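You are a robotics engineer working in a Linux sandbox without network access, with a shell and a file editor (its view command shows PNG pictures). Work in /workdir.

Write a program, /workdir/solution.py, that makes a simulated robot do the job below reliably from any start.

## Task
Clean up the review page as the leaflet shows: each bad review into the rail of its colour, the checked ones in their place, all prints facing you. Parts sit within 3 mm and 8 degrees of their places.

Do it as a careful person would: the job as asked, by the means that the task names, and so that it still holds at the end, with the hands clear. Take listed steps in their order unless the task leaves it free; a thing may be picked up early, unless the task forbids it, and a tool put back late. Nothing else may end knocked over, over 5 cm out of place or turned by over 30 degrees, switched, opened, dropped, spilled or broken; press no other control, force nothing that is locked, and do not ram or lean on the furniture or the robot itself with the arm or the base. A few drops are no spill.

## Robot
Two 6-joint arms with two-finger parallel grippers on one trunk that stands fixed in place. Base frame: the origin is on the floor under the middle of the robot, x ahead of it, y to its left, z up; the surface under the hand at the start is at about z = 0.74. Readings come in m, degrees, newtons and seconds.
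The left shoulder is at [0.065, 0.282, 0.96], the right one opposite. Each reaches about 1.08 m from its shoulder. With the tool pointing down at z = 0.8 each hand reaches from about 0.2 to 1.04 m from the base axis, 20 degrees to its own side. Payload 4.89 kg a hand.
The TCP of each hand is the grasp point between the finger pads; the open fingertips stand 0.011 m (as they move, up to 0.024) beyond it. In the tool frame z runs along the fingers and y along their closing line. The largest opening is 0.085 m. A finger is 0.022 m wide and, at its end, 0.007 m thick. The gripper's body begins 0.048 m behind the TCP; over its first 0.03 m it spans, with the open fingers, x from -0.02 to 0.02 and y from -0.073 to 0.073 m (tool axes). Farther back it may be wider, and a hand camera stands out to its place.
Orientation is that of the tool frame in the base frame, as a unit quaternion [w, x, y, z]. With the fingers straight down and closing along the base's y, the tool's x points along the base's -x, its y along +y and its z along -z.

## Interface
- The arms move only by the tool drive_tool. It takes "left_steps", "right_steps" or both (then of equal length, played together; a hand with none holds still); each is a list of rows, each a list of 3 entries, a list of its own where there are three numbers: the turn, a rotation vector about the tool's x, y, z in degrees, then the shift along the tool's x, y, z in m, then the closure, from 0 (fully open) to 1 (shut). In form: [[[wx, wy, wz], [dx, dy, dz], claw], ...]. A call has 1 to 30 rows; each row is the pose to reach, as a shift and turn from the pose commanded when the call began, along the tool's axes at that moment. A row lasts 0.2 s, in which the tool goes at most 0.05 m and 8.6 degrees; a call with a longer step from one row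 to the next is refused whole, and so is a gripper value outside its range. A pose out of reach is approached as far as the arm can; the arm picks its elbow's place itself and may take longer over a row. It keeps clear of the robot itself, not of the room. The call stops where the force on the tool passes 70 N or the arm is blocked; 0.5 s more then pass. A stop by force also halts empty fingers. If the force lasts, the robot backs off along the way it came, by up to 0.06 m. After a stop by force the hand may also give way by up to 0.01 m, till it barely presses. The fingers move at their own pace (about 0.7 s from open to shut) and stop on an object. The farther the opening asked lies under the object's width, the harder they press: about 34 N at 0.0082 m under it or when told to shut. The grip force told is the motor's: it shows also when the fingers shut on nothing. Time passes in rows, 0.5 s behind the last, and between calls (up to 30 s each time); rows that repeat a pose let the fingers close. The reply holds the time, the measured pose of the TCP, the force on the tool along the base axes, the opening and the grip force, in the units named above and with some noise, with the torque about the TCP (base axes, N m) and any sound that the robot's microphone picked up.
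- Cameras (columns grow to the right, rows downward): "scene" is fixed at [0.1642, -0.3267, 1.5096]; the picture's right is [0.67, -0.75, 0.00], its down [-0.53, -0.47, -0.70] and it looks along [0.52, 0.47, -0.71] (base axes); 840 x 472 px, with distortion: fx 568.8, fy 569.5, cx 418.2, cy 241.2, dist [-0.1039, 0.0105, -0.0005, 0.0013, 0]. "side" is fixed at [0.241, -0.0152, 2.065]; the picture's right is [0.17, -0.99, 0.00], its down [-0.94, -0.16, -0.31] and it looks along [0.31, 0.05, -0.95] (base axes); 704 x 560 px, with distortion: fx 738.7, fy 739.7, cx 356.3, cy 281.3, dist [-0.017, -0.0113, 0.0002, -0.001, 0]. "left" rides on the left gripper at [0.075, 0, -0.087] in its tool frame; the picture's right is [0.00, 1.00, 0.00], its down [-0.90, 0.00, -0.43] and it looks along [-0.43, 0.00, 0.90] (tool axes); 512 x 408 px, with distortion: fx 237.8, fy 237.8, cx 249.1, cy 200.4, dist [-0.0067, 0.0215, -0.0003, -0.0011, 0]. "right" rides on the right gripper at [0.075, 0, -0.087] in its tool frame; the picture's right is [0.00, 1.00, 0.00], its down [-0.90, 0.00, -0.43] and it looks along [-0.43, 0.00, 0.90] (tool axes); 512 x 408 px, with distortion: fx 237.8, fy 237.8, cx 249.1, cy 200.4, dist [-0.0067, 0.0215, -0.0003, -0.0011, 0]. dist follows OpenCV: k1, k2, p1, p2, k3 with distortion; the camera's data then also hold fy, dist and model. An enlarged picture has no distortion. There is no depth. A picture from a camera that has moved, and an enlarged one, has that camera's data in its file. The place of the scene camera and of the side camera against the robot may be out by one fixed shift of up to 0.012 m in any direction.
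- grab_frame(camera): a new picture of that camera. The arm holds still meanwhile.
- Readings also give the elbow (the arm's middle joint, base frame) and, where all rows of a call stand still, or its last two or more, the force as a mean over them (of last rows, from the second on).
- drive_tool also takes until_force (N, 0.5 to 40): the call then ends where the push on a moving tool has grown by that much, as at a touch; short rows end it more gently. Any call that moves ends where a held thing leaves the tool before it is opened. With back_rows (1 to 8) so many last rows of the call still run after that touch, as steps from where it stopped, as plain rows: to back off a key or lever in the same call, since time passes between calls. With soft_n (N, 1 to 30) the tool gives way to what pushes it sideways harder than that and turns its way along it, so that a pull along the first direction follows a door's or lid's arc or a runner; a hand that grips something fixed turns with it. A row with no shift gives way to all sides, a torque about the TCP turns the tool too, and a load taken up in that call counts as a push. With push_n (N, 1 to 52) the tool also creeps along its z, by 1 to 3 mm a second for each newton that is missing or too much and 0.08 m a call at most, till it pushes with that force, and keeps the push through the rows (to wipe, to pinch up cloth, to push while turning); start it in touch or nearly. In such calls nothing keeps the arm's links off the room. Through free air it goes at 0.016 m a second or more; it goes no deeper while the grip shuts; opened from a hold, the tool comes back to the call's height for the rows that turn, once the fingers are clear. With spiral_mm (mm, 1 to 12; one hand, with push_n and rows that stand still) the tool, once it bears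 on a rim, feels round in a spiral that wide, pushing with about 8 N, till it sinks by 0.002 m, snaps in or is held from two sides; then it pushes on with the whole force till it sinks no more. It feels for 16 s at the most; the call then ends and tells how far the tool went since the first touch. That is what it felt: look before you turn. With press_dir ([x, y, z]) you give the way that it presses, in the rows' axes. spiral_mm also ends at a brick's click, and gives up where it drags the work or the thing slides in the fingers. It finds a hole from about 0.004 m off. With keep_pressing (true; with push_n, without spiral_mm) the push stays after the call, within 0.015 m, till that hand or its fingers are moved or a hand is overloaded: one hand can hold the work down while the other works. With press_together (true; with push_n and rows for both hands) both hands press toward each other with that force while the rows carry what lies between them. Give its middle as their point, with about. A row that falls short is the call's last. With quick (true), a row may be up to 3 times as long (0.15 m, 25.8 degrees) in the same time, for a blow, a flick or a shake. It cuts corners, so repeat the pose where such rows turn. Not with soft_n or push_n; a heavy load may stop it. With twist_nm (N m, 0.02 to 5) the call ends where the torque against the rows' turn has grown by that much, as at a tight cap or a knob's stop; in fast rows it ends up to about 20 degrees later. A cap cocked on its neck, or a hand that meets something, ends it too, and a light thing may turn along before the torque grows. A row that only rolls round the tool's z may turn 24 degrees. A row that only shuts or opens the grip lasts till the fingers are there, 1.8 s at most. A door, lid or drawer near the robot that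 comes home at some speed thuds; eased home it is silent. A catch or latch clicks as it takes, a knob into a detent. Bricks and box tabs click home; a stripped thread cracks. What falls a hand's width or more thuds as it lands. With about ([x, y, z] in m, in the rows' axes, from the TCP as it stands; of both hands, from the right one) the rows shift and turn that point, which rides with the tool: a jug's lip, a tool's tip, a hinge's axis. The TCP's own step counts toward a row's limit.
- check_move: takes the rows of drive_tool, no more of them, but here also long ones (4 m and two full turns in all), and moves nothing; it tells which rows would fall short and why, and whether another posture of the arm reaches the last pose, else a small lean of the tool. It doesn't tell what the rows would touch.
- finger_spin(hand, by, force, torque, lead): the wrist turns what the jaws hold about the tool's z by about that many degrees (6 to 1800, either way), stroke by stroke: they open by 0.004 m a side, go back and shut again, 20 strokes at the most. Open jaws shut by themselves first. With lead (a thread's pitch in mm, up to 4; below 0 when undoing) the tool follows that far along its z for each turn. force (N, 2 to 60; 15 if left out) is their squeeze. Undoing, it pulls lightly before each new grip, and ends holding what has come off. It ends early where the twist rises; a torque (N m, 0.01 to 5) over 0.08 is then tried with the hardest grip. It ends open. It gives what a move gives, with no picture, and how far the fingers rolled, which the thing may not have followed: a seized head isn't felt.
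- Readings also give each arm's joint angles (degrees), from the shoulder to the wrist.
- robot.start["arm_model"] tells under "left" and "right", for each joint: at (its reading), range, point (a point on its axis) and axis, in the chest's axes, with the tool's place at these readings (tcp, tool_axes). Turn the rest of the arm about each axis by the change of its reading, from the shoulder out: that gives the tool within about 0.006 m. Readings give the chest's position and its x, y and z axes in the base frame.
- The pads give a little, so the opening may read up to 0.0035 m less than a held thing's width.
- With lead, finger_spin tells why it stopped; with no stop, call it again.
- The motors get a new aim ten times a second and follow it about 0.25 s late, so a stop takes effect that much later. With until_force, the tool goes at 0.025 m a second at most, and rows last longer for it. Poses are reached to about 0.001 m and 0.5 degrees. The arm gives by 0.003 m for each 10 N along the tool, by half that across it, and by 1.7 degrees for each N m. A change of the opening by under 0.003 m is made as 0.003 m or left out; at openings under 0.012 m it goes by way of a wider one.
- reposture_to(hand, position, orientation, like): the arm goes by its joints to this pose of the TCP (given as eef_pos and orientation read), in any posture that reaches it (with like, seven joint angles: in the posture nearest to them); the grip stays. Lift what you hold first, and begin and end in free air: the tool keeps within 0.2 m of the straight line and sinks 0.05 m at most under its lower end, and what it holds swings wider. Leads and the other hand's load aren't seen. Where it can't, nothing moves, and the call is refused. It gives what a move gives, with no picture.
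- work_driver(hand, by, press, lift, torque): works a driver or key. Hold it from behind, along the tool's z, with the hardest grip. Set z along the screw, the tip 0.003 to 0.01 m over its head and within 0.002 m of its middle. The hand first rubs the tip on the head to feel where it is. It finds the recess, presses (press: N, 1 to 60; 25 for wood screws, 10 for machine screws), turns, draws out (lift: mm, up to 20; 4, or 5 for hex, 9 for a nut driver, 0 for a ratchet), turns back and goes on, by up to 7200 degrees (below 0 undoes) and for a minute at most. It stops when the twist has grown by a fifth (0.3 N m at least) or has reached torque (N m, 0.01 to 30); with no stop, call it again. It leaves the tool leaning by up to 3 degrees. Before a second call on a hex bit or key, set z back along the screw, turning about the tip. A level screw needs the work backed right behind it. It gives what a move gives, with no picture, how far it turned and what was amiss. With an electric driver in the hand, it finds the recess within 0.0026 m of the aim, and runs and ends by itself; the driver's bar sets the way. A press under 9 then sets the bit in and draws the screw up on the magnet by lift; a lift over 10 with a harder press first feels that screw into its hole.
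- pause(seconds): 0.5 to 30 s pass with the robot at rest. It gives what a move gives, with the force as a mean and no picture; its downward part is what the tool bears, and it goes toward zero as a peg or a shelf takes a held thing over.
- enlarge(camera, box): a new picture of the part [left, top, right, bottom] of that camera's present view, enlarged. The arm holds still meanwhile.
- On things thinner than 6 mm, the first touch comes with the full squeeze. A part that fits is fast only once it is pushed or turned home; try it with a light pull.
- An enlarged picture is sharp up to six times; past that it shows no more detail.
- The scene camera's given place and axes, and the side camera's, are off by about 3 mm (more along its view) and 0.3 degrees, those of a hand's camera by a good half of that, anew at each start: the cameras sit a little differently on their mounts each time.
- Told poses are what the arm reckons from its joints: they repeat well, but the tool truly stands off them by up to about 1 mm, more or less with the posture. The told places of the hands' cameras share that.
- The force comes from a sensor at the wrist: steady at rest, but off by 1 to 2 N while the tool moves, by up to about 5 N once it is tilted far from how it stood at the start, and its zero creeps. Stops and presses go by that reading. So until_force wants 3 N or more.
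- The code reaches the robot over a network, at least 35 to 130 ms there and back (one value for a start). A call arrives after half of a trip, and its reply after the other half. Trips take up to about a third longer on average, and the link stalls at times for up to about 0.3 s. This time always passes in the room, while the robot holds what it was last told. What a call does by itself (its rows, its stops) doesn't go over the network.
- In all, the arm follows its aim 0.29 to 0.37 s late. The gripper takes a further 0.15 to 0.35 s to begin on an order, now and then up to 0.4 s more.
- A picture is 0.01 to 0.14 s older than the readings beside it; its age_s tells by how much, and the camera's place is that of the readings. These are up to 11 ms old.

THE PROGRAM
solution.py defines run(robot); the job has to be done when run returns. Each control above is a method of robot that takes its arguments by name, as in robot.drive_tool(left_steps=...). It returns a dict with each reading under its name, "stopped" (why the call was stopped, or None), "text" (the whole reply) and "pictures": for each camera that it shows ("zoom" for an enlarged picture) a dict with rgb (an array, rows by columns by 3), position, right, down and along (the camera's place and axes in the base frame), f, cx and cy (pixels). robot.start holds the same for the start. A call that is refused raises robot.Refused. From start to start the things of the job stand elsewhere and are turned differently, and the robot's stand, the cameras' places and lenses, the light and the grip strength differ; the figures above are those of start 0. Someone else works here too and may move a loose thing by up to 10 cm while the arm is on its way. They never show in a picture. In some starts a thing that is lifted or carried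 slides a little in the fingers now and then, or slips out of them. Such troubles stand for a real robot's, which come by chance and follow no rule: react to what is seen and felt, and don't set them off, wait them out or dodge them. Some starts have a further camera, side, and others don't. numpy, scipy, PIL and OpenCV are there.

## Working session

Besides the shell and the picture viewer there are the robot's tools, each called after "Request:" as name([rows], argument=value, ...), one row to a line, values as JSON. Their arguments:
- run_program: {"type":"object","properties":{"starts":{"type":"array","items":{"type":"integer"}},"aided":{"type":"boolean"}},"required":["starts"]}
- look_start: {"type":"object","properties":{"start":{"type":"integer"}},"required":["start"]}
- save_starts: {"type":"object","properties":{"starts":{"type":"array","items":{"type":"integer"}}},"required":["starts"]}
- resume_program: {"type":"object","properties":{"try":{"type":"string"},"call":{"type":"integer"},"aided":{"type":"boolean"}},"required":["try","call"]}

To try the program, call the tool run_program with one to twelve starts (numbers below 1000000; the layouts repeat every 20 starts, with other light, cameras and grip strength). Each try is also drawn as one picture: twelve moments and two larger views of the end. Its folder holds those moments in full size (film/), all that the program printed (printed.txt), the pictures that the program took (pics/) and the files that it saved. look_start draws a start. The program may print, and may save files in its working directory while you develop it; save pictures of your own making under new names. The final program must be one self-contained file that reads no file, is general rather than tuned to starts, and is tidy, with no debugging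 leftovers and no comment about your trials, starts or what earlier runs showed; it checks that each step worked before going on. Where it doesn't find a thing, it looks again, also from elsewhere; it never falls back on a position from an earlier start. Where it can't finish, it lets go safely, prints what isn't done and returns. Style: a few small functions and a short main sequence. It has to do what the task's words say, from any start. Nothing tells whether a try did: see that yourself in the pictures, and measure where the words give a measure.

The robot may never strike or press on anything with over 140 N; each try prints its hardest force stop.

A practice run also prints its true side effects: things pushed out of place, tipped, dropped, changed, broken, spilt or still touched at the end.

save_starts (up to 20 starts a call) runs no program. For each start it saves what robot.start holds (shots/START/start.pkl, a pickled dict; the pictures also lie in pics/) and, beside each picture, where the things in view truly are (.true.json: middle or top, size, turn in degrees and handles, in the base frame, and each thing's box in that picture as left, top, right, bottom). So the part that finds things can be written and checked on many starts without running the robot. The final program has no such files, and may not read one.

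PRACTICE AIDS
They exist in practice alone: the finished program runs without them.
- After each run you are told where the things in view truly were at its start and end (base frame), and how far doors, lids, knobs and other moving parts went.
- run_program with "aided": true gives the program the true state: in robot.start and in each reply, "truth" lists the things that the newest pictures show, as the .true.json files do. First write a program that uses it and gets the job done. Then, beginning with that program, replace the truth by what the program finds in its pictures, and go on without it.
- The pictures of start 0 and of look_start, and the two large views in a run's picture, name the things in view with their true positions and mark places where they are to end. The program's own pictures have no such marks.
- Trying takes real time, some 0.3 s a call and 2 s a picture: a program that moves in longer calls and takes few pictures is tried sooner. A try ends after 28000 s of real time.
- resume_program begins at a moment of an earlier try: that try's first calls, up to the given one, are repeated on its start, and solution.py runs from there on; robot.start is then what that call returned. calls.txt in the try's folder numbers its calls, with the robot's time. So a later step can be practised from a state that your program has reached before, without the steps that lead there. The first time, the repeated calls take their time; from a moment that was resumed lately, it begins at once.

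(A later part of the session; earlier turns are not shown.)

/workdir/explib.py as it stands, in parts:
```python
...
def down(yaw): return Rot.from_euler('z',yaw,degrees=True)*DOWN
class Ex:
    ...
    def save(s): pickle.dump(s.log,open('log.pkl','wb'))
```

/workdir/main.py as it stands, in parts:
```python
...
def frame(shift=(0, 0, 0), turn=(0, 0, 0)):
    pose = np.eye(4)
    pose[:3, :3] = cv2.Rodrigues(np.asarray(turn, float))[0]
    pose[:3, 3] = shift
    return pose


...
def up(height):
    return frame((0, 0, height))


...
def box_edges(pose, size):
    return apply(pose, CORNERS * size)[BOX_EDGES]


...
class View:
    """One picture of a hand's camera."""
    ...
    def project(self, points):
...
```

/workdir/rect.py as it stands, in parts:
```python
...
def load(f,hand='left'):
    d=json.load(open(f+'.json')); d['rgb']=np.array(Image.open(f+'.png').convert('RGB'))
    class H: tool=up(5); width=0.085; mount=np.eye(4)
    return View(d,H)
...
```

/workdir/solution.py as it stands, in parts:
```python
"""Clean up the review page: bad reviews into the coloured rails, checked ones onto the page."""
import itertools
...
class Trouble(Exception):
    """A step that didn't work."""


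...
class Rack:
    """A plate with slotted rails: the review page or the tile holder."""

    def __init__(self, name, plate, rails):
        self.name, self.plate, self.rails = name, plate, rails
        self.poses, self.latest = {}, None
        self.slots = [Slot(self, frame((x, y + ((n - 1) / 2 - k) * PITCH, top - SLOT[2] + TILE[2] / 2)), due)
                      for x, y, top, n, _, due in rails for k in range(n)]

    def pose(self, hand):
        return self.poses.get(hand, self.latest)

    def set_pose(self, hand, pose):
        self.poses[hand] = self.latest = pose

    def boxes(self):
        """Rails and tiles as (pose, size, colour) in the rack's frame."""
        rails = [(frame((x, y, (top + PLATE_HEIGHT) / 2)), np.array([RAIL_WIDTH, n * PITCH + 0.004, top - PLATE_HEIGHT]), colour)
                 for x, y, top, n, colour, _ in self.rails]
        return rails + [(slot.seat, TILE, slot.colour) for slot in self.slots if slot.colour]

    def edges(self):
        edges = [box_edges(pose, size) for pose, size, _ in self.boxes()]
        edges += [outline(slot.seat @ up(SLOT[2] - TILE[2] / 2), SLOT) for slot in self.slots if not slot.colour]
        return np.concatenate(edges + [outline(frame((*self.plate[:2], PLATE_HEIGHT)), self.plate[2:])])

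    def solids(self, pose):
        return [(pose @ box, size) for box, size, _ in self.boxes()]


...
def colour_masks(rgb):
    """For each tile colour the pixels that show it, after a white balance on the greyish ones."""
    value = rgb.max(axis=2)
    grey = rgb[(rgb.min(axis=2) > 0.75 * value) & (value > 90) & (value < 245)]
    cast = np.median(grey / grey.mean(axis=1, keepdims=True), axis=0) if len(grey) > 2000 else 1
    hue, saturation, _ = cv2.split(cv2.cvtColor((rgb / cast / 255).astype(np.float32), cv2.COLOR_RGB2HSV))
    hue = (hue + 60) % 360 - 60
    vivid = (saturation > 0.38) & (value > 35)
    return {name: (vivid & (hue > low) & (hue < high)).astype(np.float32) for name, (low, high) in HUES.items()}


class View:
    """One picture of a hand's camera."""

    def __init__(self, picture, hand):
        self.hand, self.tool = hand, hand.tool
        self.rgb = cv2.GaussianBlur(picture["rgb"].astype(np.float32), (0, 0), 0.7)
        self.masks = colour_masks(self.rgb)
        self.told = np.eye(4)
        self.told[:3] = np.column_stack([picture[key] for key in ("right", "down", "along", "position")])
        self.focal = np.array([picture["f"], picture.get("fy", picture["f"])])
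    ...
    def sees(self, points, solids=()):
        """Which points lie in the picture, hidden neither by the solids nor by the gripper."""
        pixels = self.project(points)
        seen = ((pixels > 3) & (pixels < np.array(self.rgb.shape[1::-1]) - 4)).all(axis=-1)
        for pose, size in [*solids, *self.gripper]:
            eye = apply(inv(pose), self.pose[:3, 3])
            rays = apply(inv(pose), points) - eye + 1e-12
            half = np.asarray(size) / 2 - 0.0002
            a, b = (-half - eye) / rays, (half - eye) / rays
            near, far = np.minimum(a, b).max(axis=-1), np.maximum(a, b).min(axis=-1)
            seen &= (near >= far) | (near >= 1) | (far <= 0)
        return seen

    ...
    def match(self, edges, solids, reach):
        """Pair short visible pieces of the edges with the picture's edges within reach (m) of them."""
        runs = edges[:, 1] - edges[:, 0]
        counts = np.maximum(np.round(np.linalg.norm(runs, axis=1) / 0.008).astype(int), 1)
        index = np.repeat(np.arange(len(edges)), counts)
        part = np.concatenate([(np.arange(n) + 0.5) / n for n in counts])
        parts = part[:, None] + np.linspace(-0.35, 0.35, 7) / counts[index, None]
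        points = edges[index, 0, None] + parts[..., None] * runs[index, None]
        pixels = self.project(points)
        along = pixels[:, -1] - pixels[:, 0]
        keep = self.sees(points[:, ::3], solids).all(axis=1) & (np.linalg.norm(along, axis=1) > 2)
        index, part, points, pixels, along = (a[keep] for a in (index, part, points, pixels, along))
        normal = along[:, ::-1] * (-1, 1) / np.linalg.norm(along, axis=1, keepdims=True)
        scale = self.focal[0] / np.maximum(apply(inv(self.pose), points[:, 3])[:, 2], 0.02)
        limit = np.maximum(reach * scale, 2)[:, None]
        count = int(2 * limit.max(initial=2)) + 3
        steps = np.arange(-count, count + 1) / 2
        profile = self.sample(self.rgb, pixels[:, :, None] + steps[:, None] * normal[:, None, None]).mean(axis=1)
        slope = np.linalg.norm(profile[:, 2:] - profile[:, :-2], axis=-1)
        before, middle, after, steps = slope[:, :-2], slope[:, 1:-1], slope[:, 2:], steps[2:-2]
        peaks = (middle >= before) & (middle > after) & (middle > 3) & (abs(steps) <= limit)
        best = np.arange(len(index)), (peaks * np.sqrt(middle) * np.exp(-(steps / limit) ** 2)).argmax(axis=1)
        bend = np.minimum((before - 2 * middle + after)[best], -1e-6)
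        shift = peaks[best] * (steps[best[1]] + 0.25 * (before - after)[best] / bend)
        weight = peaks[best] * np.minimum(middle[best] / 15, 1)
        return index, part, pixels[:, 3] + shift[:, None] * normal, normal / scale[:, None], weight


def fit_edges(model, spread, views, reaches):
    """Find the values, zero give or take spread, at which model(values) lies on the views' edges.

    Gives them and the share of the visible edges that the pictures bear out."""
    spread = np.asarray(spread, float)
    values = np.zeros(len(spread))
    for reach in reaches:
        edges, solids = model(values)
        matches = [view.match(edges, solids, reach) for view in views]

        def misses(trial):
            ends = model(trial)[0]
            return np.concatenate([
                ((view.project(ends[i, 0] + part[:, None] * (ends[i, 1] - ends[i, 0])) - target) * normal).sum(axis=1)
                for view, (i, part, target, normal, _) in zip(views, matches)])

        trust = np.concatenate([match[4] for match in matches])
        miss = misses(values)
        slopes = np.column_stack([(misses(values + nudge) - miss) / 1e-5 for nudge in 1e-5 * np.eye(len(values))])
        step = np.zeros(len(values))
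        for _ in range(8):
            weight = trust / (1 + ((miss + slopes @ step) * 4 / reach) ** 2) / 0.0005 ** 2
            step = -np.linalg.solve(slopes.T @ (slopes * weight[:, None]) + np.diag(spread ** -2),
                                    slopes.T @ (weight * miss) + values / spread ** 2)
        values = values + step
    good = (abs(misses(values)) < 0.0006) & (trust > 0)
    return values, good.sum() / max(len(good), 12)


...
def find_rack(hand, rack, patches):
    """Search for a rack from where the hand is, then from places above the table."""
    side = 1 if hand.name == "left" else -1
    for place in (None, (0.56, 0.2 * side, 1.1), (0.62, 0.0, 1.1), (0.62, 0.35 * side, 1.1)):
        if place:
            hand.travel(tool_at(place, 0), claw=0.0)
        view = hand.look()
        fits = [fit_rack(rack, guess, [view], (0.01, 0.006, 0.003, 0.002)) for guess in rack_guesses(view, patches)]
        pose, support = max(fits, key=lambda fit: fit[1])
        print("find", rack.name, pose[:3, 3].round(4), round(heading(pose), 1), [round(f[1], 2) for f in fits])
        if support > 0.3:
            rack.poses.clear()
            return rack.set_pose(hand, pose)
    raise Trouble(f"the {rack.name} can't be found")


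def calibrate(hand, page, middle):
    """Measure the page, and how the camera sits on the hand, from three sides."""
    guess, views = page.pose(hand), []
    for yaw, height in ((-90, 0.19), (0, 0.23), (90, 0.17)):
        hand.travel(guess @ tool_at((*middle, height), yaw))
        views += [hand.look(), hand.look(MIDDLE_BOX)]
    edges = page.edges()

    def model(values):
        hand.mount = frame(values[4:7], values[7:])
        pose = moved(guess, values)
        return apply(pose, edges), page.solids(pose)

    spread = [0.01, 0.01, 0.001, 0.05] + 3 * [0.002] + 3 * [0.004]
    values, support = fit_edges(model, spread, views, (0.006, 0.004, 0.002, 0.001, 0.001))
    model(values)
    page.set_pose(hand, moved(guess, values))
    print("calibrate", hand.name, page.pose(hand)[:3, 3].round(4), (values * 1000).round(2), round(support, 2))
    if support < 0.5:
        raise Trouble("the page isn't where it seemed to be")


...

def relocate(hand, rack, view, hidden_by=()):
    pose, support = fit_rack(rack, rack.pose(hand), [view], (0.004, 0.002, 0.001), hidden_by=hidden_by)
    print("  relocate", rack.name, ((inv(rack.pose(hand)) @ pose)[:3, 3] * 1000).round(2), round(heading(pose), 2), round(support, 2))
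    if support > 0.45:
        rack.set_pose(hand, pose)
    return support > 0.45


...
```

View /tmp/m.png

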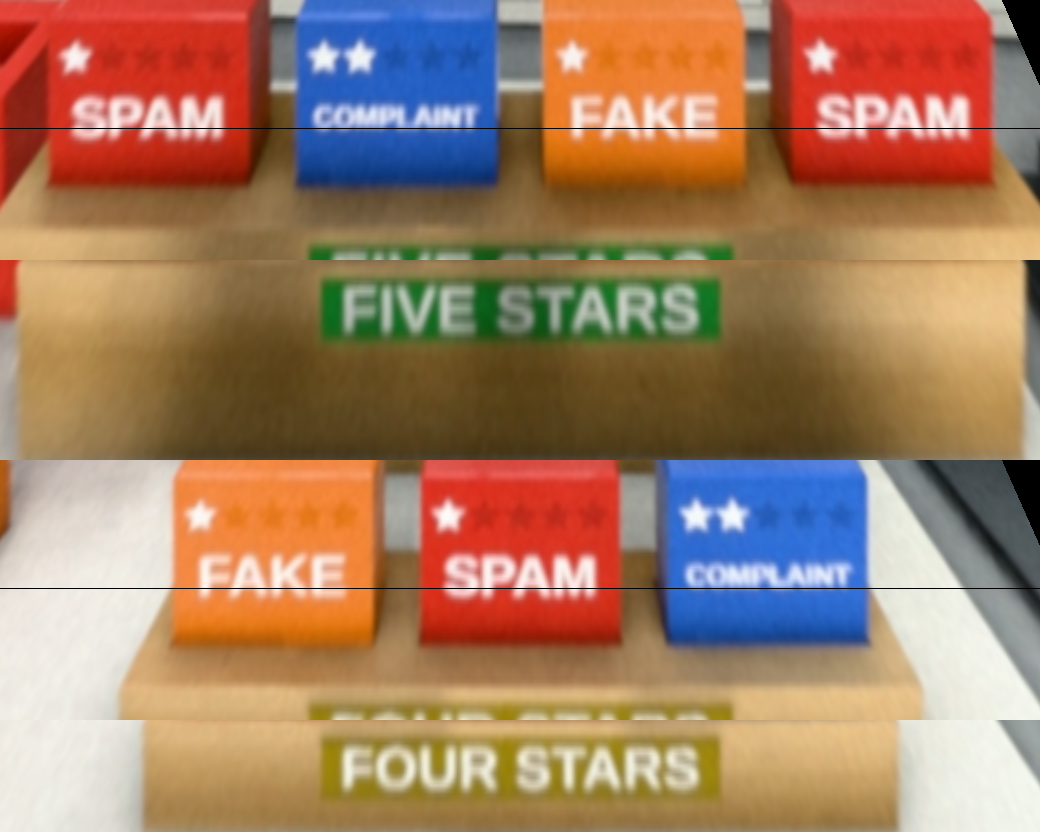

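```bash
cd /workdir && python - <<'EOF'
import pickle,json
L=pickle.load(open('runs/008_start4/log.pkl','rb'))
for i,(n,kw,r) in enumerate(L):
    if 'out of reach' in r.get('text',''): print(i,r['text'][-500:], [k for k in r])
EOF
cat > grip_overlay.py <<'EOF'
from main import *
import json
from PIL import Image
def gripper_boxes(width, spare=0.0):
    tip = np.sqrt(0.0572 ** 2 - (width / 2 - 0.0054) ** 2) - 0.0332
    boxes = [((0, 0, -0.064), (0.04, 0.146, 0.032)), ((0, 0, -0.12), (0.076, 0.13, 0.08))]
    for side in (-1, 1):
        for thick, wide, front, back in ((0.008, 0.022, 0, 0.038), (0.017, 0.024, 0.02, 0.04), (0.033, 0.03, 0.036, 0.075)):
            boxes.append(((0, side * (width + thick + spare) / 2, tip - (front + back) / 2), (wide, thick + spare, back - front)))
    return boxes
out=[]
for f,w in (('runs/008_start5/pics/230_right',0.031),('runs/008_start5/pics/223_right',0.012),('runs/008_start5/pics/000_right',0.085)):
    d=json.load(open(f+'.json')); d['rgb']=np.array(Image.open(f+'.png').convert('RGB'))
    d.update(position=[0.075,0,-0.087],right=[0,1,0],down=[-0.9,0,-0.434],along=[-0.434,0,0.9])
    class H: tool=up(5); width=0.085; mount=np.eye(4)
    v=View(d,H); im=cv2.resize((255*(d['rgb']/255.)**0.5).astype(np.uint8),None,fx=1.5,fy=1.5)
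    for k,(c,s) in enumerate(gripper_boxes(w)):
        if k==1: continue
        for a,b in v.project(box_edges(frame(c),np.array(s)))*1.5: cv2.line(im,tuple(a.astype(int)),tuple(b.astype(int)),[(255,0,0),(0,255,0),(0,0,255)][k%3],1)
    out.append(im[250:])
Image.fromarray(np.vstack(out)).save('/tmp/m.png')
EOF
python grip_overlay.py
```

```text
111 ent: [0.12, 0.1, -0.01]
right_width: 0.0851
right_finger_force: 0.0
right_joint angles: [36.5, 71.7, 0.0, 5.2, 77.5, 89.9, 120.3]
right_elbow: [0.3798, -0.174, 1.0939]
right hand out of reach, approached as far as the arm can: row 5 (row 5: joint 3 at its end (1 is at the shoulder); short by 0.031 m and 3.0 degrees)
right joints allow a turn about the tool's z of: [50.0, -290.0]
chest position: [0.0002, 0.0002, 0.9601]
chest axes: [[1.0, 0.0001, 0.0], [-0.0001, 1.0, 0.0001], [0.0, -0.0001, 1.0]] ['stopped', 'text', 'time_s', 'left_eef_pos', 'left_orientation', 'left_force', 'left_moment', 'left_width', 'left_finger_force', 'left_joint angles', 'left_elbow', 'right_eef_pos', 'right_orientation', 'right_force', 'right_moment', 'right_width', 'right_finger_force', 'right_joint angles', 'right_elbow', 'right hand out of reach, approached as far as the arm can', "right joints allow a turn about the tool's z of", 'chest position', 'chest axes', 'truth']
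114  0.0]
right_moment: [0.02, 0.07, 0.0]
right_width: 0.0851
right_finger_force: 0.0
right_joint angles: [36.6, 73.4, 0.0, 1.7, 75.8, 89.7, 116.1]
right_elbow: [0.383, -0.1719, 1.0819]
right hand out of reach, approached as far as the arm can: row 1 (row 1: joint 3 at its end (1 is at the shoulder); short by 0.005 m and 4.0 degrees)
right joints allow a turn about the tool's z of: [50.0, -290.0]
chest position: [0.0002, 0.0002, 0.9601]
chest axes: [[1.0, 0.0, 0.0], [0.0, 1.0, 0.0], [0.0, 0.0, 1.0]] ['stopped', 'text', 'time_s', 'left_eef_pos', 'left_orientation', 'left_force', 'left_moment', 'left_width', 'left_finger_force', 'left_joint angles', 'left_elbow', 'right_eef_pos', 'right_orientation', 'right_force', 'right_moment', 'right_width', 'right_finger_force', 'right_joint angles', 'right_elbow', 'right hand out of reach, approached as far as the arm can', "right joints allow a turn about the tool's z of", 'chest position', 'chest axes', 'truth']
117 -0.4]
right_moment: [0.01, 0.05, 0.01]
right_width: 0.0851
right_finger_force: 0.0
right_joint angles: [36.7, 73.8, 0.0, 1.2, 75.9, 89.5, 104.8]
right_elbow: [0.383, -0.171, 1.0779]
right hand out of reach, approached as far as the arm can: row 2 (row 2: joint 3 at its end (1 is at the shoulder); short by 0.003 m and 4.0 degrees)
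right joints allow a turn about the tool's z of: [70.0, -280.0]
chest position: [0.0002, 0.0002, 0.9601]
chest axes: [[1.0, 0.0, 0.0], [0.0, 1.0, 0.0], [0.0, 0.0, 1.0]] ['stopped', 'text', 'time_s', 'left_eef_pos', 'left_orientation', 'left_force', 'left_moment', 'left_width', 'left_finger_force', 'left_joint angles', 'left_elbow', 'right_eef_pos', 'right_orientation', 'right_force', 'right_moment', 'right_width', 'right_finger_force', 'right_joint angles', 'right_elbow', 'right hand out of reach, approached as far as the arm can', "right joints allow a turn about the tool's z of", 'chest position', 'chest axes', 'truth']
```

View /tmp/m.png

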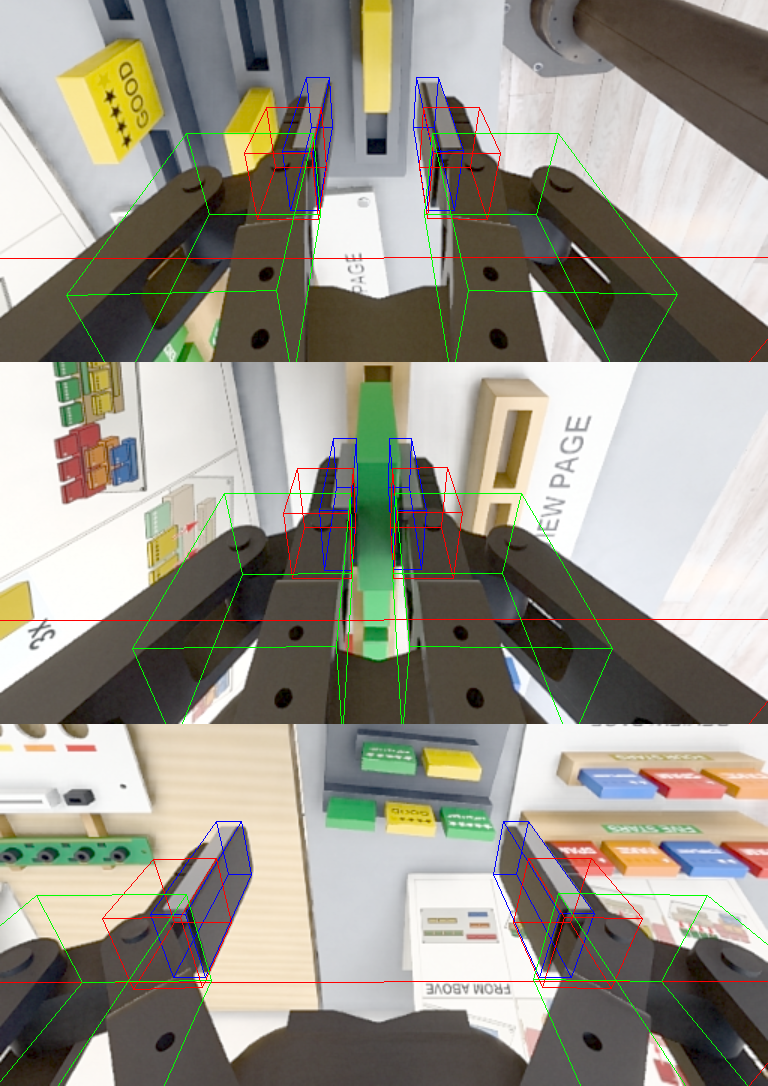

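```bash
cd /workdir && cat > main.py <<'EOF'
"""Clean up the review page: bad reviews into the coloured rails, checked ones onto the page."""
import itertools

import cv2
import numpy as np
from scipy.ndimage import label, map_coordinates, maximum_filter, minimum_filter
from scipy.spatial.transform import Rotation

# Sizes of the parts in metres. A part's x runs through a tile from its print to its back, z is up.
TABLE_Z = 0.74
TILE = np.array([0.012, 0.050, 0.058])
SLOT = np.array([0.013, 0.051, 0.016])
PITCH, RAIL_WIDTH, PLATE_HEIGHT = 0.062, 0.028, 0.008
# Plates: middle (x, y) and size (x, y). Rails: x, y, height, slots, own colour, colour of the tiles due there.
# The page's rails stand in the order of the leaflet's steps.
PAGE_PLATE = (-0.045, 0.103, 0.210, 0.484)
PAGE_RAILS = [(0.023, 0.239, 0.062, 3, "red", "red"), (-0.045, 0.239, 0.046, 2, "orange", "orange"),
              (-0.113, 0.239, 0.030, 2, "blue", "blue"), (0.0, 0.0, 0.058, 4, None, "green"),
              (-0.075, 0.0, 0.036, 3, None, "yellow")]
HOLDER_PLATE = (0.0, 0.0, 0.178, 0.193)
HOLDER_RAILS = [(x, 0.0, 0.028, n, None, None) for x, n in ((-0.068, 2), (0.0, 2), (0.068, 3))]
FREE_SPOTS = [(-0.137, y, PLATE_HEIGHT) for y in (0.0, -0.055, 0.055, -0.105, 0.12)]  # along the page's front edge
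HUES = {"red": (-20, 12), "orange": (14, 31), "yellow": (39, 64), "green": (100, 150), "blue": (205, 240)}
PRINTED = 0.12  # least contrast of a printed face

TRAVEL_Z = TABLE_Z + 0.18
OPENING, SPARE = 0.085, 0.018  # the fingers' widest opening, and how much wider than a tile they come at it
MOST_TILT, MOST_HEADING = 61, 125  # of the tool, in degrees
TRIES = 8  # handlings for one slot
MIDDLE_BOX, FACE_BOX, HELD_BOX = [128, 50, 384, 254], [176, 100, 336, 228], [166, 120, 346, 330]


class Trouble(Exception):
    """A step that didn't work."""


# ---------------------------------------------------------------- geometry

CORNERS = np.array(list(itertools.product((-0.5, 0.5), repeat=3)))
BOX_EDGES = np.array([(a, b) for a in range(8) for b in range(a) if abs(CORNERS[a] - CORNERS[b]).sum() == 1])
inv = np.linalg.inv


def frame(shift=(0, 0, 0), turn=(0, 0, 0)):
    pose = np.eye(4)
    pose[:3, :3] = cv2.Rodrigues(np.asarray(turn, float))[0]
    pose[:3, 3] = shift
    return pose


def spin(degrees, axis=2):
    return frame(turn=np.radians(degrees) * np.eye(3)[axis])


def up(height):
    return frame((0, 0, height))


def tool_at(position, yaw):
    """The tool pointing straight down."""
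    return frame(position) @ spin(yaw) @ spin(180, axis=1)


def apply(pose, points):
    return np.asarray(points) @ pose[:3, :3].T + pose[:3, 3]


def grid(xs, ys, zs):
    return np.stack(np.meshgrid(xs, ys, zs, indexing="ij"), axis=-1).squeeze()


def turn_of(pose):
    return Rotation.from_matrix(pose[:3, :3]).as_rotvec()


def heading(pose):
    return np.degrees(np.arctan2(-pose[0, 1], pose[1, 1]))


def tilt(tool):
    return np.degrees(np.arccos(np.clip(-tool[2, 2], -1, 1)))


def box_edges(pose, size):
    return apply(pose, CORNERS * size)[BOX_EDGES]


def outline(pose, size):
    corners = apply(pose, np.array([(-1, -1, 0), (-1, 1, 0), (1, 1, 0), (1, -1, 0)]) * (size[0] / 2, size[1] / 2, 0))
    return np.stack([corners, np.roll(corners, 1, axis=0)], axis=1)


def ray_depths(eye, points, pose, size):
    """What share of the way from the eye to each point lies before the box; infinite for rays that miss it."""
    start = apply(inv(pose), eye)
    rays = ((points - eye) @ pose[:3, :3]).T + 1e-12
    ends = [((-half - at) / ray, (half - at) / ray) for half, at, ray in zip(np.divide(size, 2), start, rays)]
    near, far = np.max([np.minimum(*pair) for pair in ends], axis=0), np.min([np.maximum(*pair) for pair in ends], axis=0)
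    return np.where((near < far) & (far > 0), near, np.inf).T


def clearance(solids, others):
    """A lower bound for the gap between two sets of boxes; below zero where they may overlap."""
    (poses, halves), (other_poses, other_halves) = (
        (np.array([box[0] for box in boxes]), np.array([box[1] for box in boxes]) / 2) for boxes in (solids, others))
    between = inv(other_poses)[:, None] @ poses
    axes, shift = between[..., :3, :3], between[..., :3, 3]
    gaps = [abs(shift) - other_halves[:, None] - (abs(axes) * halves[:, None]).sum(axis=-1),
            abs((axes * shift[..., None]).sum(axis=-2)) - halves - (abs(axes) * other_halves[:, None, :, None]).sum(axis=-2)]
    return np.concatenate(gaps, axis=-1).max(axis=-1).min()


GRIP = tool_at((0, 0, 0.019), 90)  # in a tile's frame: the usual hold, from above by its faces
HOVER = up(0.06) @ GRIP
FRONT_VIEW = tool_at((-0.04, 0, 0.112), 0) @ spin(-20, axis=1)
FLIPS = [np.eye(4)] + [spin(180, axis) for axis in range(3)]  # the turns that leave a tile's shape as it is


# ---------------------------------------------------------------- the parts
# A solid is a box: (pose, size, its colour if that is a tile's).

class Slot:
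    def __init__(self, rack, seat, due):
        self.rack, self.seat, self.due = rack, seat, due
        self.colour, self.reversed = None, False

    @property
    def pose(self):
        return self.rack.pose @ self.seat

    @property
    def done(self):
        return self.colour == self.due and not self.reversed


class Rack:
    """A plate with slotted rails: the review page or the tile holder."""

    def __init__(self, name, plate, rails):
        self.name, self.plate, self.rails, self.pose = name, plate, rails, None
        self.slots = [Slot(self, frame((x, y + ((n - 1) / 2 - k) * PITCH, top - SLOT[2] + TILE[2] / 2)), due)
                      for x, y, top, n, _, due in rails for k in range(n)]

    def parts(self):
        """Rails and tiles, in the rack's frame."""
        rails = [(frame((x, y, (top + PLATE_HEIGHT) / 2)), (RAIL_WIDTH, n * PITCH + 0.004, top - PLATE_HEIGHT), colour)
                 for x, y, top, n, colour, _ in self.rails]
        return rails + [(slot.seat, TILE, slot.colour) for slot in self.slots if slot.colour]

    def edges(self):
        edges = [box_edges(pose, size) for pose, size, _ in self.parts()]
        edges += [outline(slot.seat @ up(SLOT[2] - TILE[2] / 2), SLOT) for slot in self.slots if not slot.colour]
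        return np.concatenate(edges + [outline(frame((*self.plate[:2], PLATE_HEIGHT)), self.plate[2:])])

    def solids(self, pose):
        plate = frame((*self.plate[:2], PLATE_HEIGHT / 2)), (*self.plate[2:], PLATE_HEIGHT), None
        labels = [(frame((x - RAIL_WIDTH / 2, y, top - 0.0125)), (0.0003, 0.1, 0.015), due)
                  for x, y, top, _, colour, due in self.rails if due and not colour]
        return [(pose @ box, size, colour) for box, size, colour in [plate, *labels, *self.parts()]]

    def patches(self):
        """The coloured areas that tell this rack from above: x, y, z, length, width, colours."""
        rails = [(x, y, top - 0.01, n * PITCH, RAIL_WIDTH, (colour,)) for x, y, top, n, colour, _ in self.rails if colour]
        return rails or [(*slot.seat[:2, 3], 0.06, TILE[1], 0.018, ("green", "yellow")) for slot in self.slots if slot.colour]


def fingertip(width):
    """How far the fingers' linkage carries their tips beyond the TCP at this opening."""
    return np.sqrt(0.0572 ** 2 - (width / 2 - 0.0054) ** 2) - 0.0332


def gripper_solids(tool, width, spare=0.0):
    """The gripper at this opening, with the room that its fingers take up to one that is wider by spare."""
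    boxes = [((0, 0, -0.064), (0.04, 0.146, 0.032)), ((0, 0, -0.12), (0.076, 0.13, 0.08))]
    for thick, wide, front, back in ((0.008, 0.022, 0, 0.038), (0.014, 0.018, 0.008, 0.04),
                                     (0.024, 0.028, 0.025, 0.06), (0.04, 0.036, 0.04, 0.075)):
        boxes += [((0, side * (width + thick + spare / 2) / 2, fingertip(width) - (front + back) / 2),
                   (wide, thick + spare / 2, back - front)) for side in (-1, 1)]
    return [(tool @ frame(middle), size, None) for middle, size in boxes]


def hand_solids(tool, width):
    """All that a hand needs room for as it takes or leaves a thing of this width: gripper, camera and wrist."""
    return gripper_solids(tool, width, SPARE) + [(tool @ frame((0.065, 0, -0.105)), (0.07, 0.05, 0.06), None),
                                                 (tool @ up(-0.24), (0.12, 0.12, 0.16), None)]


# ---------------------------------------------------------------- seeing

def colour_masks(rgb):
    """For each tile colour the pixels that show it, after a white balance on the greyish ones."""
    value = rgb.max(axis=2)
    grey = rgb[(rgb.min(axis=2) > 0.75 * value) & (value > 90) & (value < 245)]
    cast = np.median(grey / grey.mean(axis=1, keepdims=True), axis=0) if len(grey) > 2000 else 1
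    hue, saturation, _ = cv2.split(cv2.cvtColor((rgb / cast / 255).astype(np.float32), cv2.COLOR_RGB2HSV))
    hue = (hue + 60) % 360 - 60
    vivid = (saturation > 0.38) & (value > 35)
    return {name: (vivid & (hue > low) & (hue < high)).astype(np.float32) for name, (low, high) in HUES.items()}


class View:
    """One picture of a hand's camera."""

    def __init__(self, picture, hand):
        self.hand, self.gripper = hand, gripper_solids(hand.tool, hand.width)
        self.rgb = cv2.GaussianBlur(picture["rgb"].astype(np.float32), (0, 0), 0.7)
        self.masks = colour_masks(self.rgb)
        self.told = np.eye(4)
        self.told[:3] = np.column_stack([picture[key] for key in ("right", "down", "along", "position")])
        self.focal = np.array([picture["f"], picture.get("fy", picture["f"])])
        self.centre = np.array([picture["cx"], picture["cy"]]) - 0.5
        self.distortion = picture.get("dist", np.zeros(5))

    @property
    def pose(self):
        return self.told @ self.hand.mount

    @property
    def eye(self):
        return self.pose[:3, 3]

    def project(self, points):
        local = apply(inv(self.pose), points)
        x, y = (np.clip(local[..., k] / np.maximum(local[..., 2], 1e-3), -1.6, 1.6) for k in (0, 1))
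        k1, k2, p1, p2, k3 = self.distortion
        r = x * x + y * y
        gain = 1 + r * (k1 + r * (k2 + r * k3))
        bent = [x * gain + 2 * p1 * x * y + p2 * (r + 2 * x * x), y * gain + 2 * p2 * x * y + p1 * (r + 2 * y * y)]
        return np.stack(bent, axis=-1) * self.focal + self.centre

    def sees(self, points, solids=()):
        """Which points lie in the picture, hidden neither by the solids nor by the gripper."""
        pixels = self.project(points)
        seen = ((pixels > 3) & (pixels < np.array(self.rgb.shape[1::-1]) - 4)).all(axis=-1)
        for pose, size, _ in [*solids, *self.gripper]:
            seen &= ray_depths(self.eye, points, pose, np.subtract(size, 0.0004)) >= 1
        return seen

    def sample(self, image, pixels):
        if image.ndim == 3:
            return np.stack([self.sample(image[..., k], pixels) for k in range(3)], axis=-1)
        return map_coordinates(image, [pixels[..., 1], pixels[..., 0]], order=1)

    def shows(self, colour, points):
        return self.sample(self.masks[colour], self.project(points))

    def strays(self, colour, points, solids):
        """For the rays through a grid of points: 1 where the colour shows though no solid accounts for it,
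        -1 where it doesn't show, else 0; and how deep the solids lie."""
        depths = np.array([np.full(points.shape[:-1], 9.0)] + [ray_depths(self.eye, points, *box[:2]) for box in solids])
        known = maximum_filter(np.array([False] + [box[2] == colour for box in solids])[depths.argmin(axis=0)], 3)
        return self.sees(points) * (self.shows(colour, points) * (2 - known) - 1), depths.min(axis=0)

    def match(self, edges, solids, reach):
        """Pair short visible pieces of the edges with the picture's edges within reach (m) of them."""
        runs = edges[:, 1] - edges[:, 0]
        counts = np.maximum(np.round(np.linalg.norm(runs, axis=1) / 0.008).astype(int), 1)
        index = np.repeat(np.arange(len(edges)), counts)
        part = np.concatenate([(np.arange(n) + 0.5) / n for n in counts])
        parts = part[:, None] + np.linspace(-0.35, 0.35, 7) / counts[index, None]
        points = edges[index, 0, None] + parts[..., None] * runs[index, None]
        pixels = self.project(points)
        along = pixels[:, -1] - pixels[:, 0]
        keep = self.sees(points[:, ::3], solids).all(axis=1) & (np.linalg.norm(along, axis=1) > 2)
        index, part, points, pixels, along = (a[keep] for a in (index, part, points, pixels, along))
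        normal = along[:, ::-1] * (-1, 1) / np.linalg.norm(along, axis=1, keepdims=True)
        scale = self.focal[0] / np.maximum(apply(inv(self.pose), points[:, 3])[:, 2], 0.02)
        limit = np.maximum(reach * scale, 2)[:, None]
        count = int(2 * limit.max(initial=2)) + 3
        steps = np.arange(-count, count + 1) / 2
        profile = self.sample(self.rgb, pixels[:, :, None] + steps[:, None] * normal[:, None, None]).mean(axis=1)
        slope = np.linalg.norm(profile[:, 2:] - profile[:, :-2], axis=-1)
        before, middle, after, steps = slope[:, :-2], slope[:, 1:-1], slope[:, 2:], steps[2:-2]
        peaks = (middle >= before) & (middle > after) & (middle > 3) & (abs(steps) <= limit)
        best = np.arange(len(index)), (peaks * np.sqrt(middle) * np.exp(-(steps / limit) ** 2)).argmax(axis=1)
        bend = np.minimum((before - 2 * middle + after)[best], -1e-6)
        shift = peaks[best] * (steps[best[1]] + 0.25 * (before - after)[best] / bend)
        weight = peaks[best] * np.minimum(middle[best] / 15, 1)
        return index, part, pixels[:, 3] + shift[:, None] * normal, normal / scale[:, None], weight


def fit_edges(model, spread, views, reaches):
    """Find the values, zero give or take spread, at which model(values) lies on the views' edges.

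    Gives them and the share of the visible edges that the pictures bear out."""
    spread = np.asarray(spread, float)
    values = np.zeros(len(spread))
    for reach in reaches:
        edges, solids = model(values)
        matches = [view.match(edges, solids, reach) for view in views]

        def misses(trial):
            ends = model(trial)[0]
            return np.concatenate([
                ((view.project(ends[i, 0] + part[:, None] * (ends[i, 1] - ends[i, 0])) - target) * normal).sum(axis=1)
                for view, (i, part, target, normal, _) in zip(views, matches)])

        trust = np.concatenate([match[4] for match in matches])
        miss = misses(values)
        slopes = np.column_stack([(misses(values + nudge) - miss) / 1e-5 for nudge in 1e-5 * np.eye(len(values))])
        step = np.zeros(len(values))
        for _ in range(8):
            weight = trust / (1 + ((miss + slopes @ step) * 4 / reach) ** 2) / 0.0005 ** 2
            step = -np.linalg.solve(slopes.T @ (slopes * weight[:, None]) + np.diag(spread ** -2),
                                    slopes.T @ (weight * miss) + values / spread ** 2)
        values = values + step
    good = (abs(misses(values)) < 0.0006) & (trust > 0)
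    return values, good.sum() / max(len(good), 12)


def fit_rack(rack, guess, view, reaches, hidden_by=()):
    """Slide and turn a rack on the table till it lies on the view's edges."""
    edges = rack.edges()

    def pose(values):
        return guess @ frame((*values[:2], 0), (0, 0, values[2]))

    def model(values):
        return apply(pose(values), edges), [*rack.solids(pose(values)), *hidden_by]

    values, support = fit_edges(model, (0.01, 0.01, 0.1), [view], reaches)
    return pose(values), support


def fit_tile(guess, spread, views, reaches, hidden_by=()):
    """Shift and turn a tile till it lies on the views' edges."""
    def pose(values):
        return guess @ frame(values[:3], values[3:])

    def model(values):
        return box_edges(pose(values), TILE), [(pose(values), TILE, None), *hidden_by]

    values, support = fit_edges(model, spread, views, reaches)
    return pose(values), support


def rack_guesses(view, patches, known, count=8):
    """Poses at which the patches best cover their colours in the view, apart from the known solids."""
    cell, radius = 0.003, 125
    xs, ys, offsets = np.arange(0.25, 1.05, cell), np.arange(-0.75, 0.75, cell), cell * np.arange(-radius, radius + 1)
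    layers = {(z, colours): sum(view.strays(colour, grid(xs, ys, TABLE_Z + z), known)[0].clip(0) for colour in colours)
              for z, colours in {(patch[2], patch[5]) for patch in patches}}
    found = []
    for yaw in range(-40, 41, 4):
        local, score = apply(spin(-yaw), grid(offsets, offsets, 0))[..., :2], 0
        for key, layer in layers.items():
            beyond = [(abs(local - (x, y)) - (width / 2, length / 2)).max(axis=-1)
                      for x, y, z, length, width, colours in patches if (z, colours) == key]
            kernel = sum((gap < 0) - 0.2 * (gap < 0.02) for gap in beyond)
            score = score + cv2.filter2D(layer, -1, kernel, borderType=cv2.BORDER_CONSTANT)
        score = cv2.GaussianBlur(score, (0, 0), 1.5)
        for _ in range(3):
            i, j = np.unravel_index(score.argmax(), score.shape)
            found.append((score[i, j], frame((xs[i], ys[j], TABLE_Z)) @ spin(yaw)))
            score[max(i - 8, 0):i + 9, max(j - 8, 0):j + 9] = -np.inf
    return [pose for _, pose in sorted(found, key=lambda item: -item[0])[:count]]


def colour_of(view, tile):
    """The colour that most of this tile's top shows, if there is one."""
    top = apply(tile, grid(np.linspace(-0.004, 0.004, 5), np.linspace(-0.022, 0.022, 15), TILE[2] / 2))
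    shares = {colour: view.shows(colour, top).mean() for colour in HUES}
    best = max(shares, key=shares.get)
    return best if shares[best] > 0.6 else None


def print_contrast(view, tile, hidden_by=()):
    """Contrast of the fine marks where this tile should have its stars and word; nan if that part isn't in sight."""
    points = apply(tile, grid(-TILE[0] / 2, np.linspace(-0.022, 0.022, 48), np.linspace(0.004, 0.025, 23)))
    seen = minimum_filter(view.sees(points, hidden_by), 5)
    towards = apply(inv(tile), view.eye)
    if seen.mean() < 0.6 or -towards[0] < 0.3 * np.linalg.norm(towards):
        return np.nan
    face = view.sample(view.rgb, view.project(points))
    disc = cv2.getStructuringElement(cv2.MORPH_ELLIPSE, (9, 9))
    marks = cv2.morphologyEx(face, cv2.MORPH_CLOSE, disc) - cv2.morphologyEx(face, cv2.MORPH_OPEN, disc)
    return np.percentile(marks.max(axis=-1)[seen], 88) / np.median(face.max(axis=-1)[seen])


def measure_held(view, tile, colour):
    """Where a held tile is that may have slid from this pose: first by the ends of its outline, then by its edges."""
    def across_ends(gaps):
        return np.concatenate([grid((-0.003, 0.003), -TILE[1] / 2, -TILE[2] / 2 - gaps),
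                               grid((-0.003, 0.003), TILE[1] / 2 + gaps, TILE[2] / 2)]).reshape(-1, 3)

    gaps = np.linspace(0.0005, 0.004, 8)
    shifts = grid(0, np.arange(-0.008, 0.008, 0.0005), np.arange(-0.024, 0.008, 0.0005)).reshape(-1, 1, 3)
    inside, outside = (view.shows(colour, apply(tile, shifts + across_ends(side * gaps))).mean(axis=1) for side in (-1, 1))
    best = (inside - outside - 5 * np.linalg.norm(shifts[:, 0], axis=1)).argmax()
    pose, support = fit_tile(tile @ frame(shifts[best, 0]), (0.001, 0.005, 0.005, 0.03, 0.005, 0.005), [view], (0.003, 0.002, 0.001))
    print("  held", (shifts[best, 0] * 1000).round(1), round((inside - outside)[best], 2), ((inv(tile) @ pose)[:3, 3] * 1000).round(1), np.degrees(turn_of(inv(tile) @ pose)).round(1), round(support, 2))  # DEV
    return pose


def stray_spots(view, colour, desk):
    """Middles of the areas on the desk that show this colour and belong to nothing known, the largest first."""
    points = apply(desk.page.pose, grid(np.arange(-0.3, 0.12, 0.003), np.arange(-0.6, 0.42, 0.003), 0.025))
    areas, _ = label(minimum_filter(view.strays(colour, points, desk.solids())[0] > 0.5, 2))
    sizes = np.bincount(areas.ravel())[1:]
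    print("  strays", colour, sorted(sizes)[::-1][:4])  # DEV
    return [points[areas == k + 1].mean(axis=0) for k in np.argsort(-sizes)[:2] if sizes[k] >= 12]


def fit_outline(views, colour, spot, solids):
    """Search among all poses near the spot for that of a tile which covers the stray colour in the views.

    Gives it and the share of that colour which it accounts for."""
    offsets, evidence = np.arange(-0.08, 0.08, 0.003), []
    for view in views:
        points = spot + grid(offsets, offsets, 0) @ view.pose[:3, :3].T
        evidence.append((view.eye, points, *view.strays(colour, points, solids)))

    def score(pose):
        sunk = max(TABLE_Z - apply(pose, CORNERS * TILE)[:, 2].min(), 0)
        return sum(gain[ray_depths(eye, points, pose, TILE) < depth].sum() for eye, points, gain, depth in evidence) - 2e4 * sunk

    random = np.random.default_rng(0)
    poses = [frame(spot + random.normal(0, 0.012, 3)) @ spin(random.uniform(0, 360)) @ spin(lean, axis=1)
             for lean in 12 * [0, 0, 30, 60, 90, 90]]
    found = [(score(pose), pose) for pose in poses]
    for stage, stride in enumerate(np.geomspace(0.012, 0.001, 120)):
        for k, (_, pose) in enumerate(found):
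            trial = pose @ frame(random.normal(0, stride / 2, 3), random.normal(0, 15 * stride, 3)) @ spin(90 * (random.random() < 0.1), axis=0)
            found[k] = max(found[k], (score(trial), trial), key=lambda item: item[0])
        if stage % 20 == 19:
            found = sorted(found, key=lambda item: -item[0])[:len(found) * 2 // 3]
    return found[0][1], found[0][0] / max(sum(gain.clip(0).sum() for _, _, gain, _ in evidence), 100)


def ways_round(views, tile, solids):
    """Of the four poses that give a tile this shape, those that agree with what the views show of its print."""
    poses = [tile @ flip for flip in FLIPS]
    contrasts = [np.fmax.reduce([print_contrast(view, pose, solids) for view in views]) for pose in poses]
    print("  contrasts", np.round(contrasts, 2))  # DEV
    if any(contrast > PRINTED for contrast in contrasts):
        return [poses[np.nanargmax(contrasts)]]
    return [pose for pose, contrast in zip(poses, contrasts) if np.isnan(contrast)] or poses


# ---------------------------------------------------------------- moving

def straight_path(start, goals, pace):
    """Poses in straight lines through the goals; the wrist turns by way of its middle position."""
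    path = [start]
    for goal in goals:
        start, yaw = path[-1], heading(goal) - heading(path[-1])
        rest, shift = turn_of(inv(spin(yaw) @ start) @ goal), goal[:3, 3] - start[:3, 3]
        count = int(max(np.linalg.norm(shift) / pace, (abs(yaw) + np.degrees(np.linalg.norm(rest))) / 8)) + 1
        for part in np.arange(1, count + 1) / count:
            path.append(spin(part * yaw) @ start @ frame(turn=part * rest))
            path[-1][:3, 3] = start[:3, 3] + part * shift
    return path[1:]


def overhead(start, goal):
    """The corners of the way from start to goal over the tops of all tiles."""
    height = max(TRAVEL_Z, min(start[2, 3], goal[2, 3]))
    near = np.linalg.norm((goal - start)[:2, 3]) < 0.008 and abs(goal - start)[:3, :3].max() < 0.1
    return [up(height - pose[2, 3]) @ pose for pose in (start, goal) if pose[2, 3] < height - 0.002 and not near] + [goal]


class Hand:
    def __init__(self, robot, name, side):
        self.robot, self.name, self.side, self.claw = robot, name, side, 0.0
        self.mount = np.eye(4)  # from the camera's told pose to its true one
        self.held = None  # the pose of the tile last taken, in the tool's frame
        self.read(robot.start)

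    def read(self, reply):
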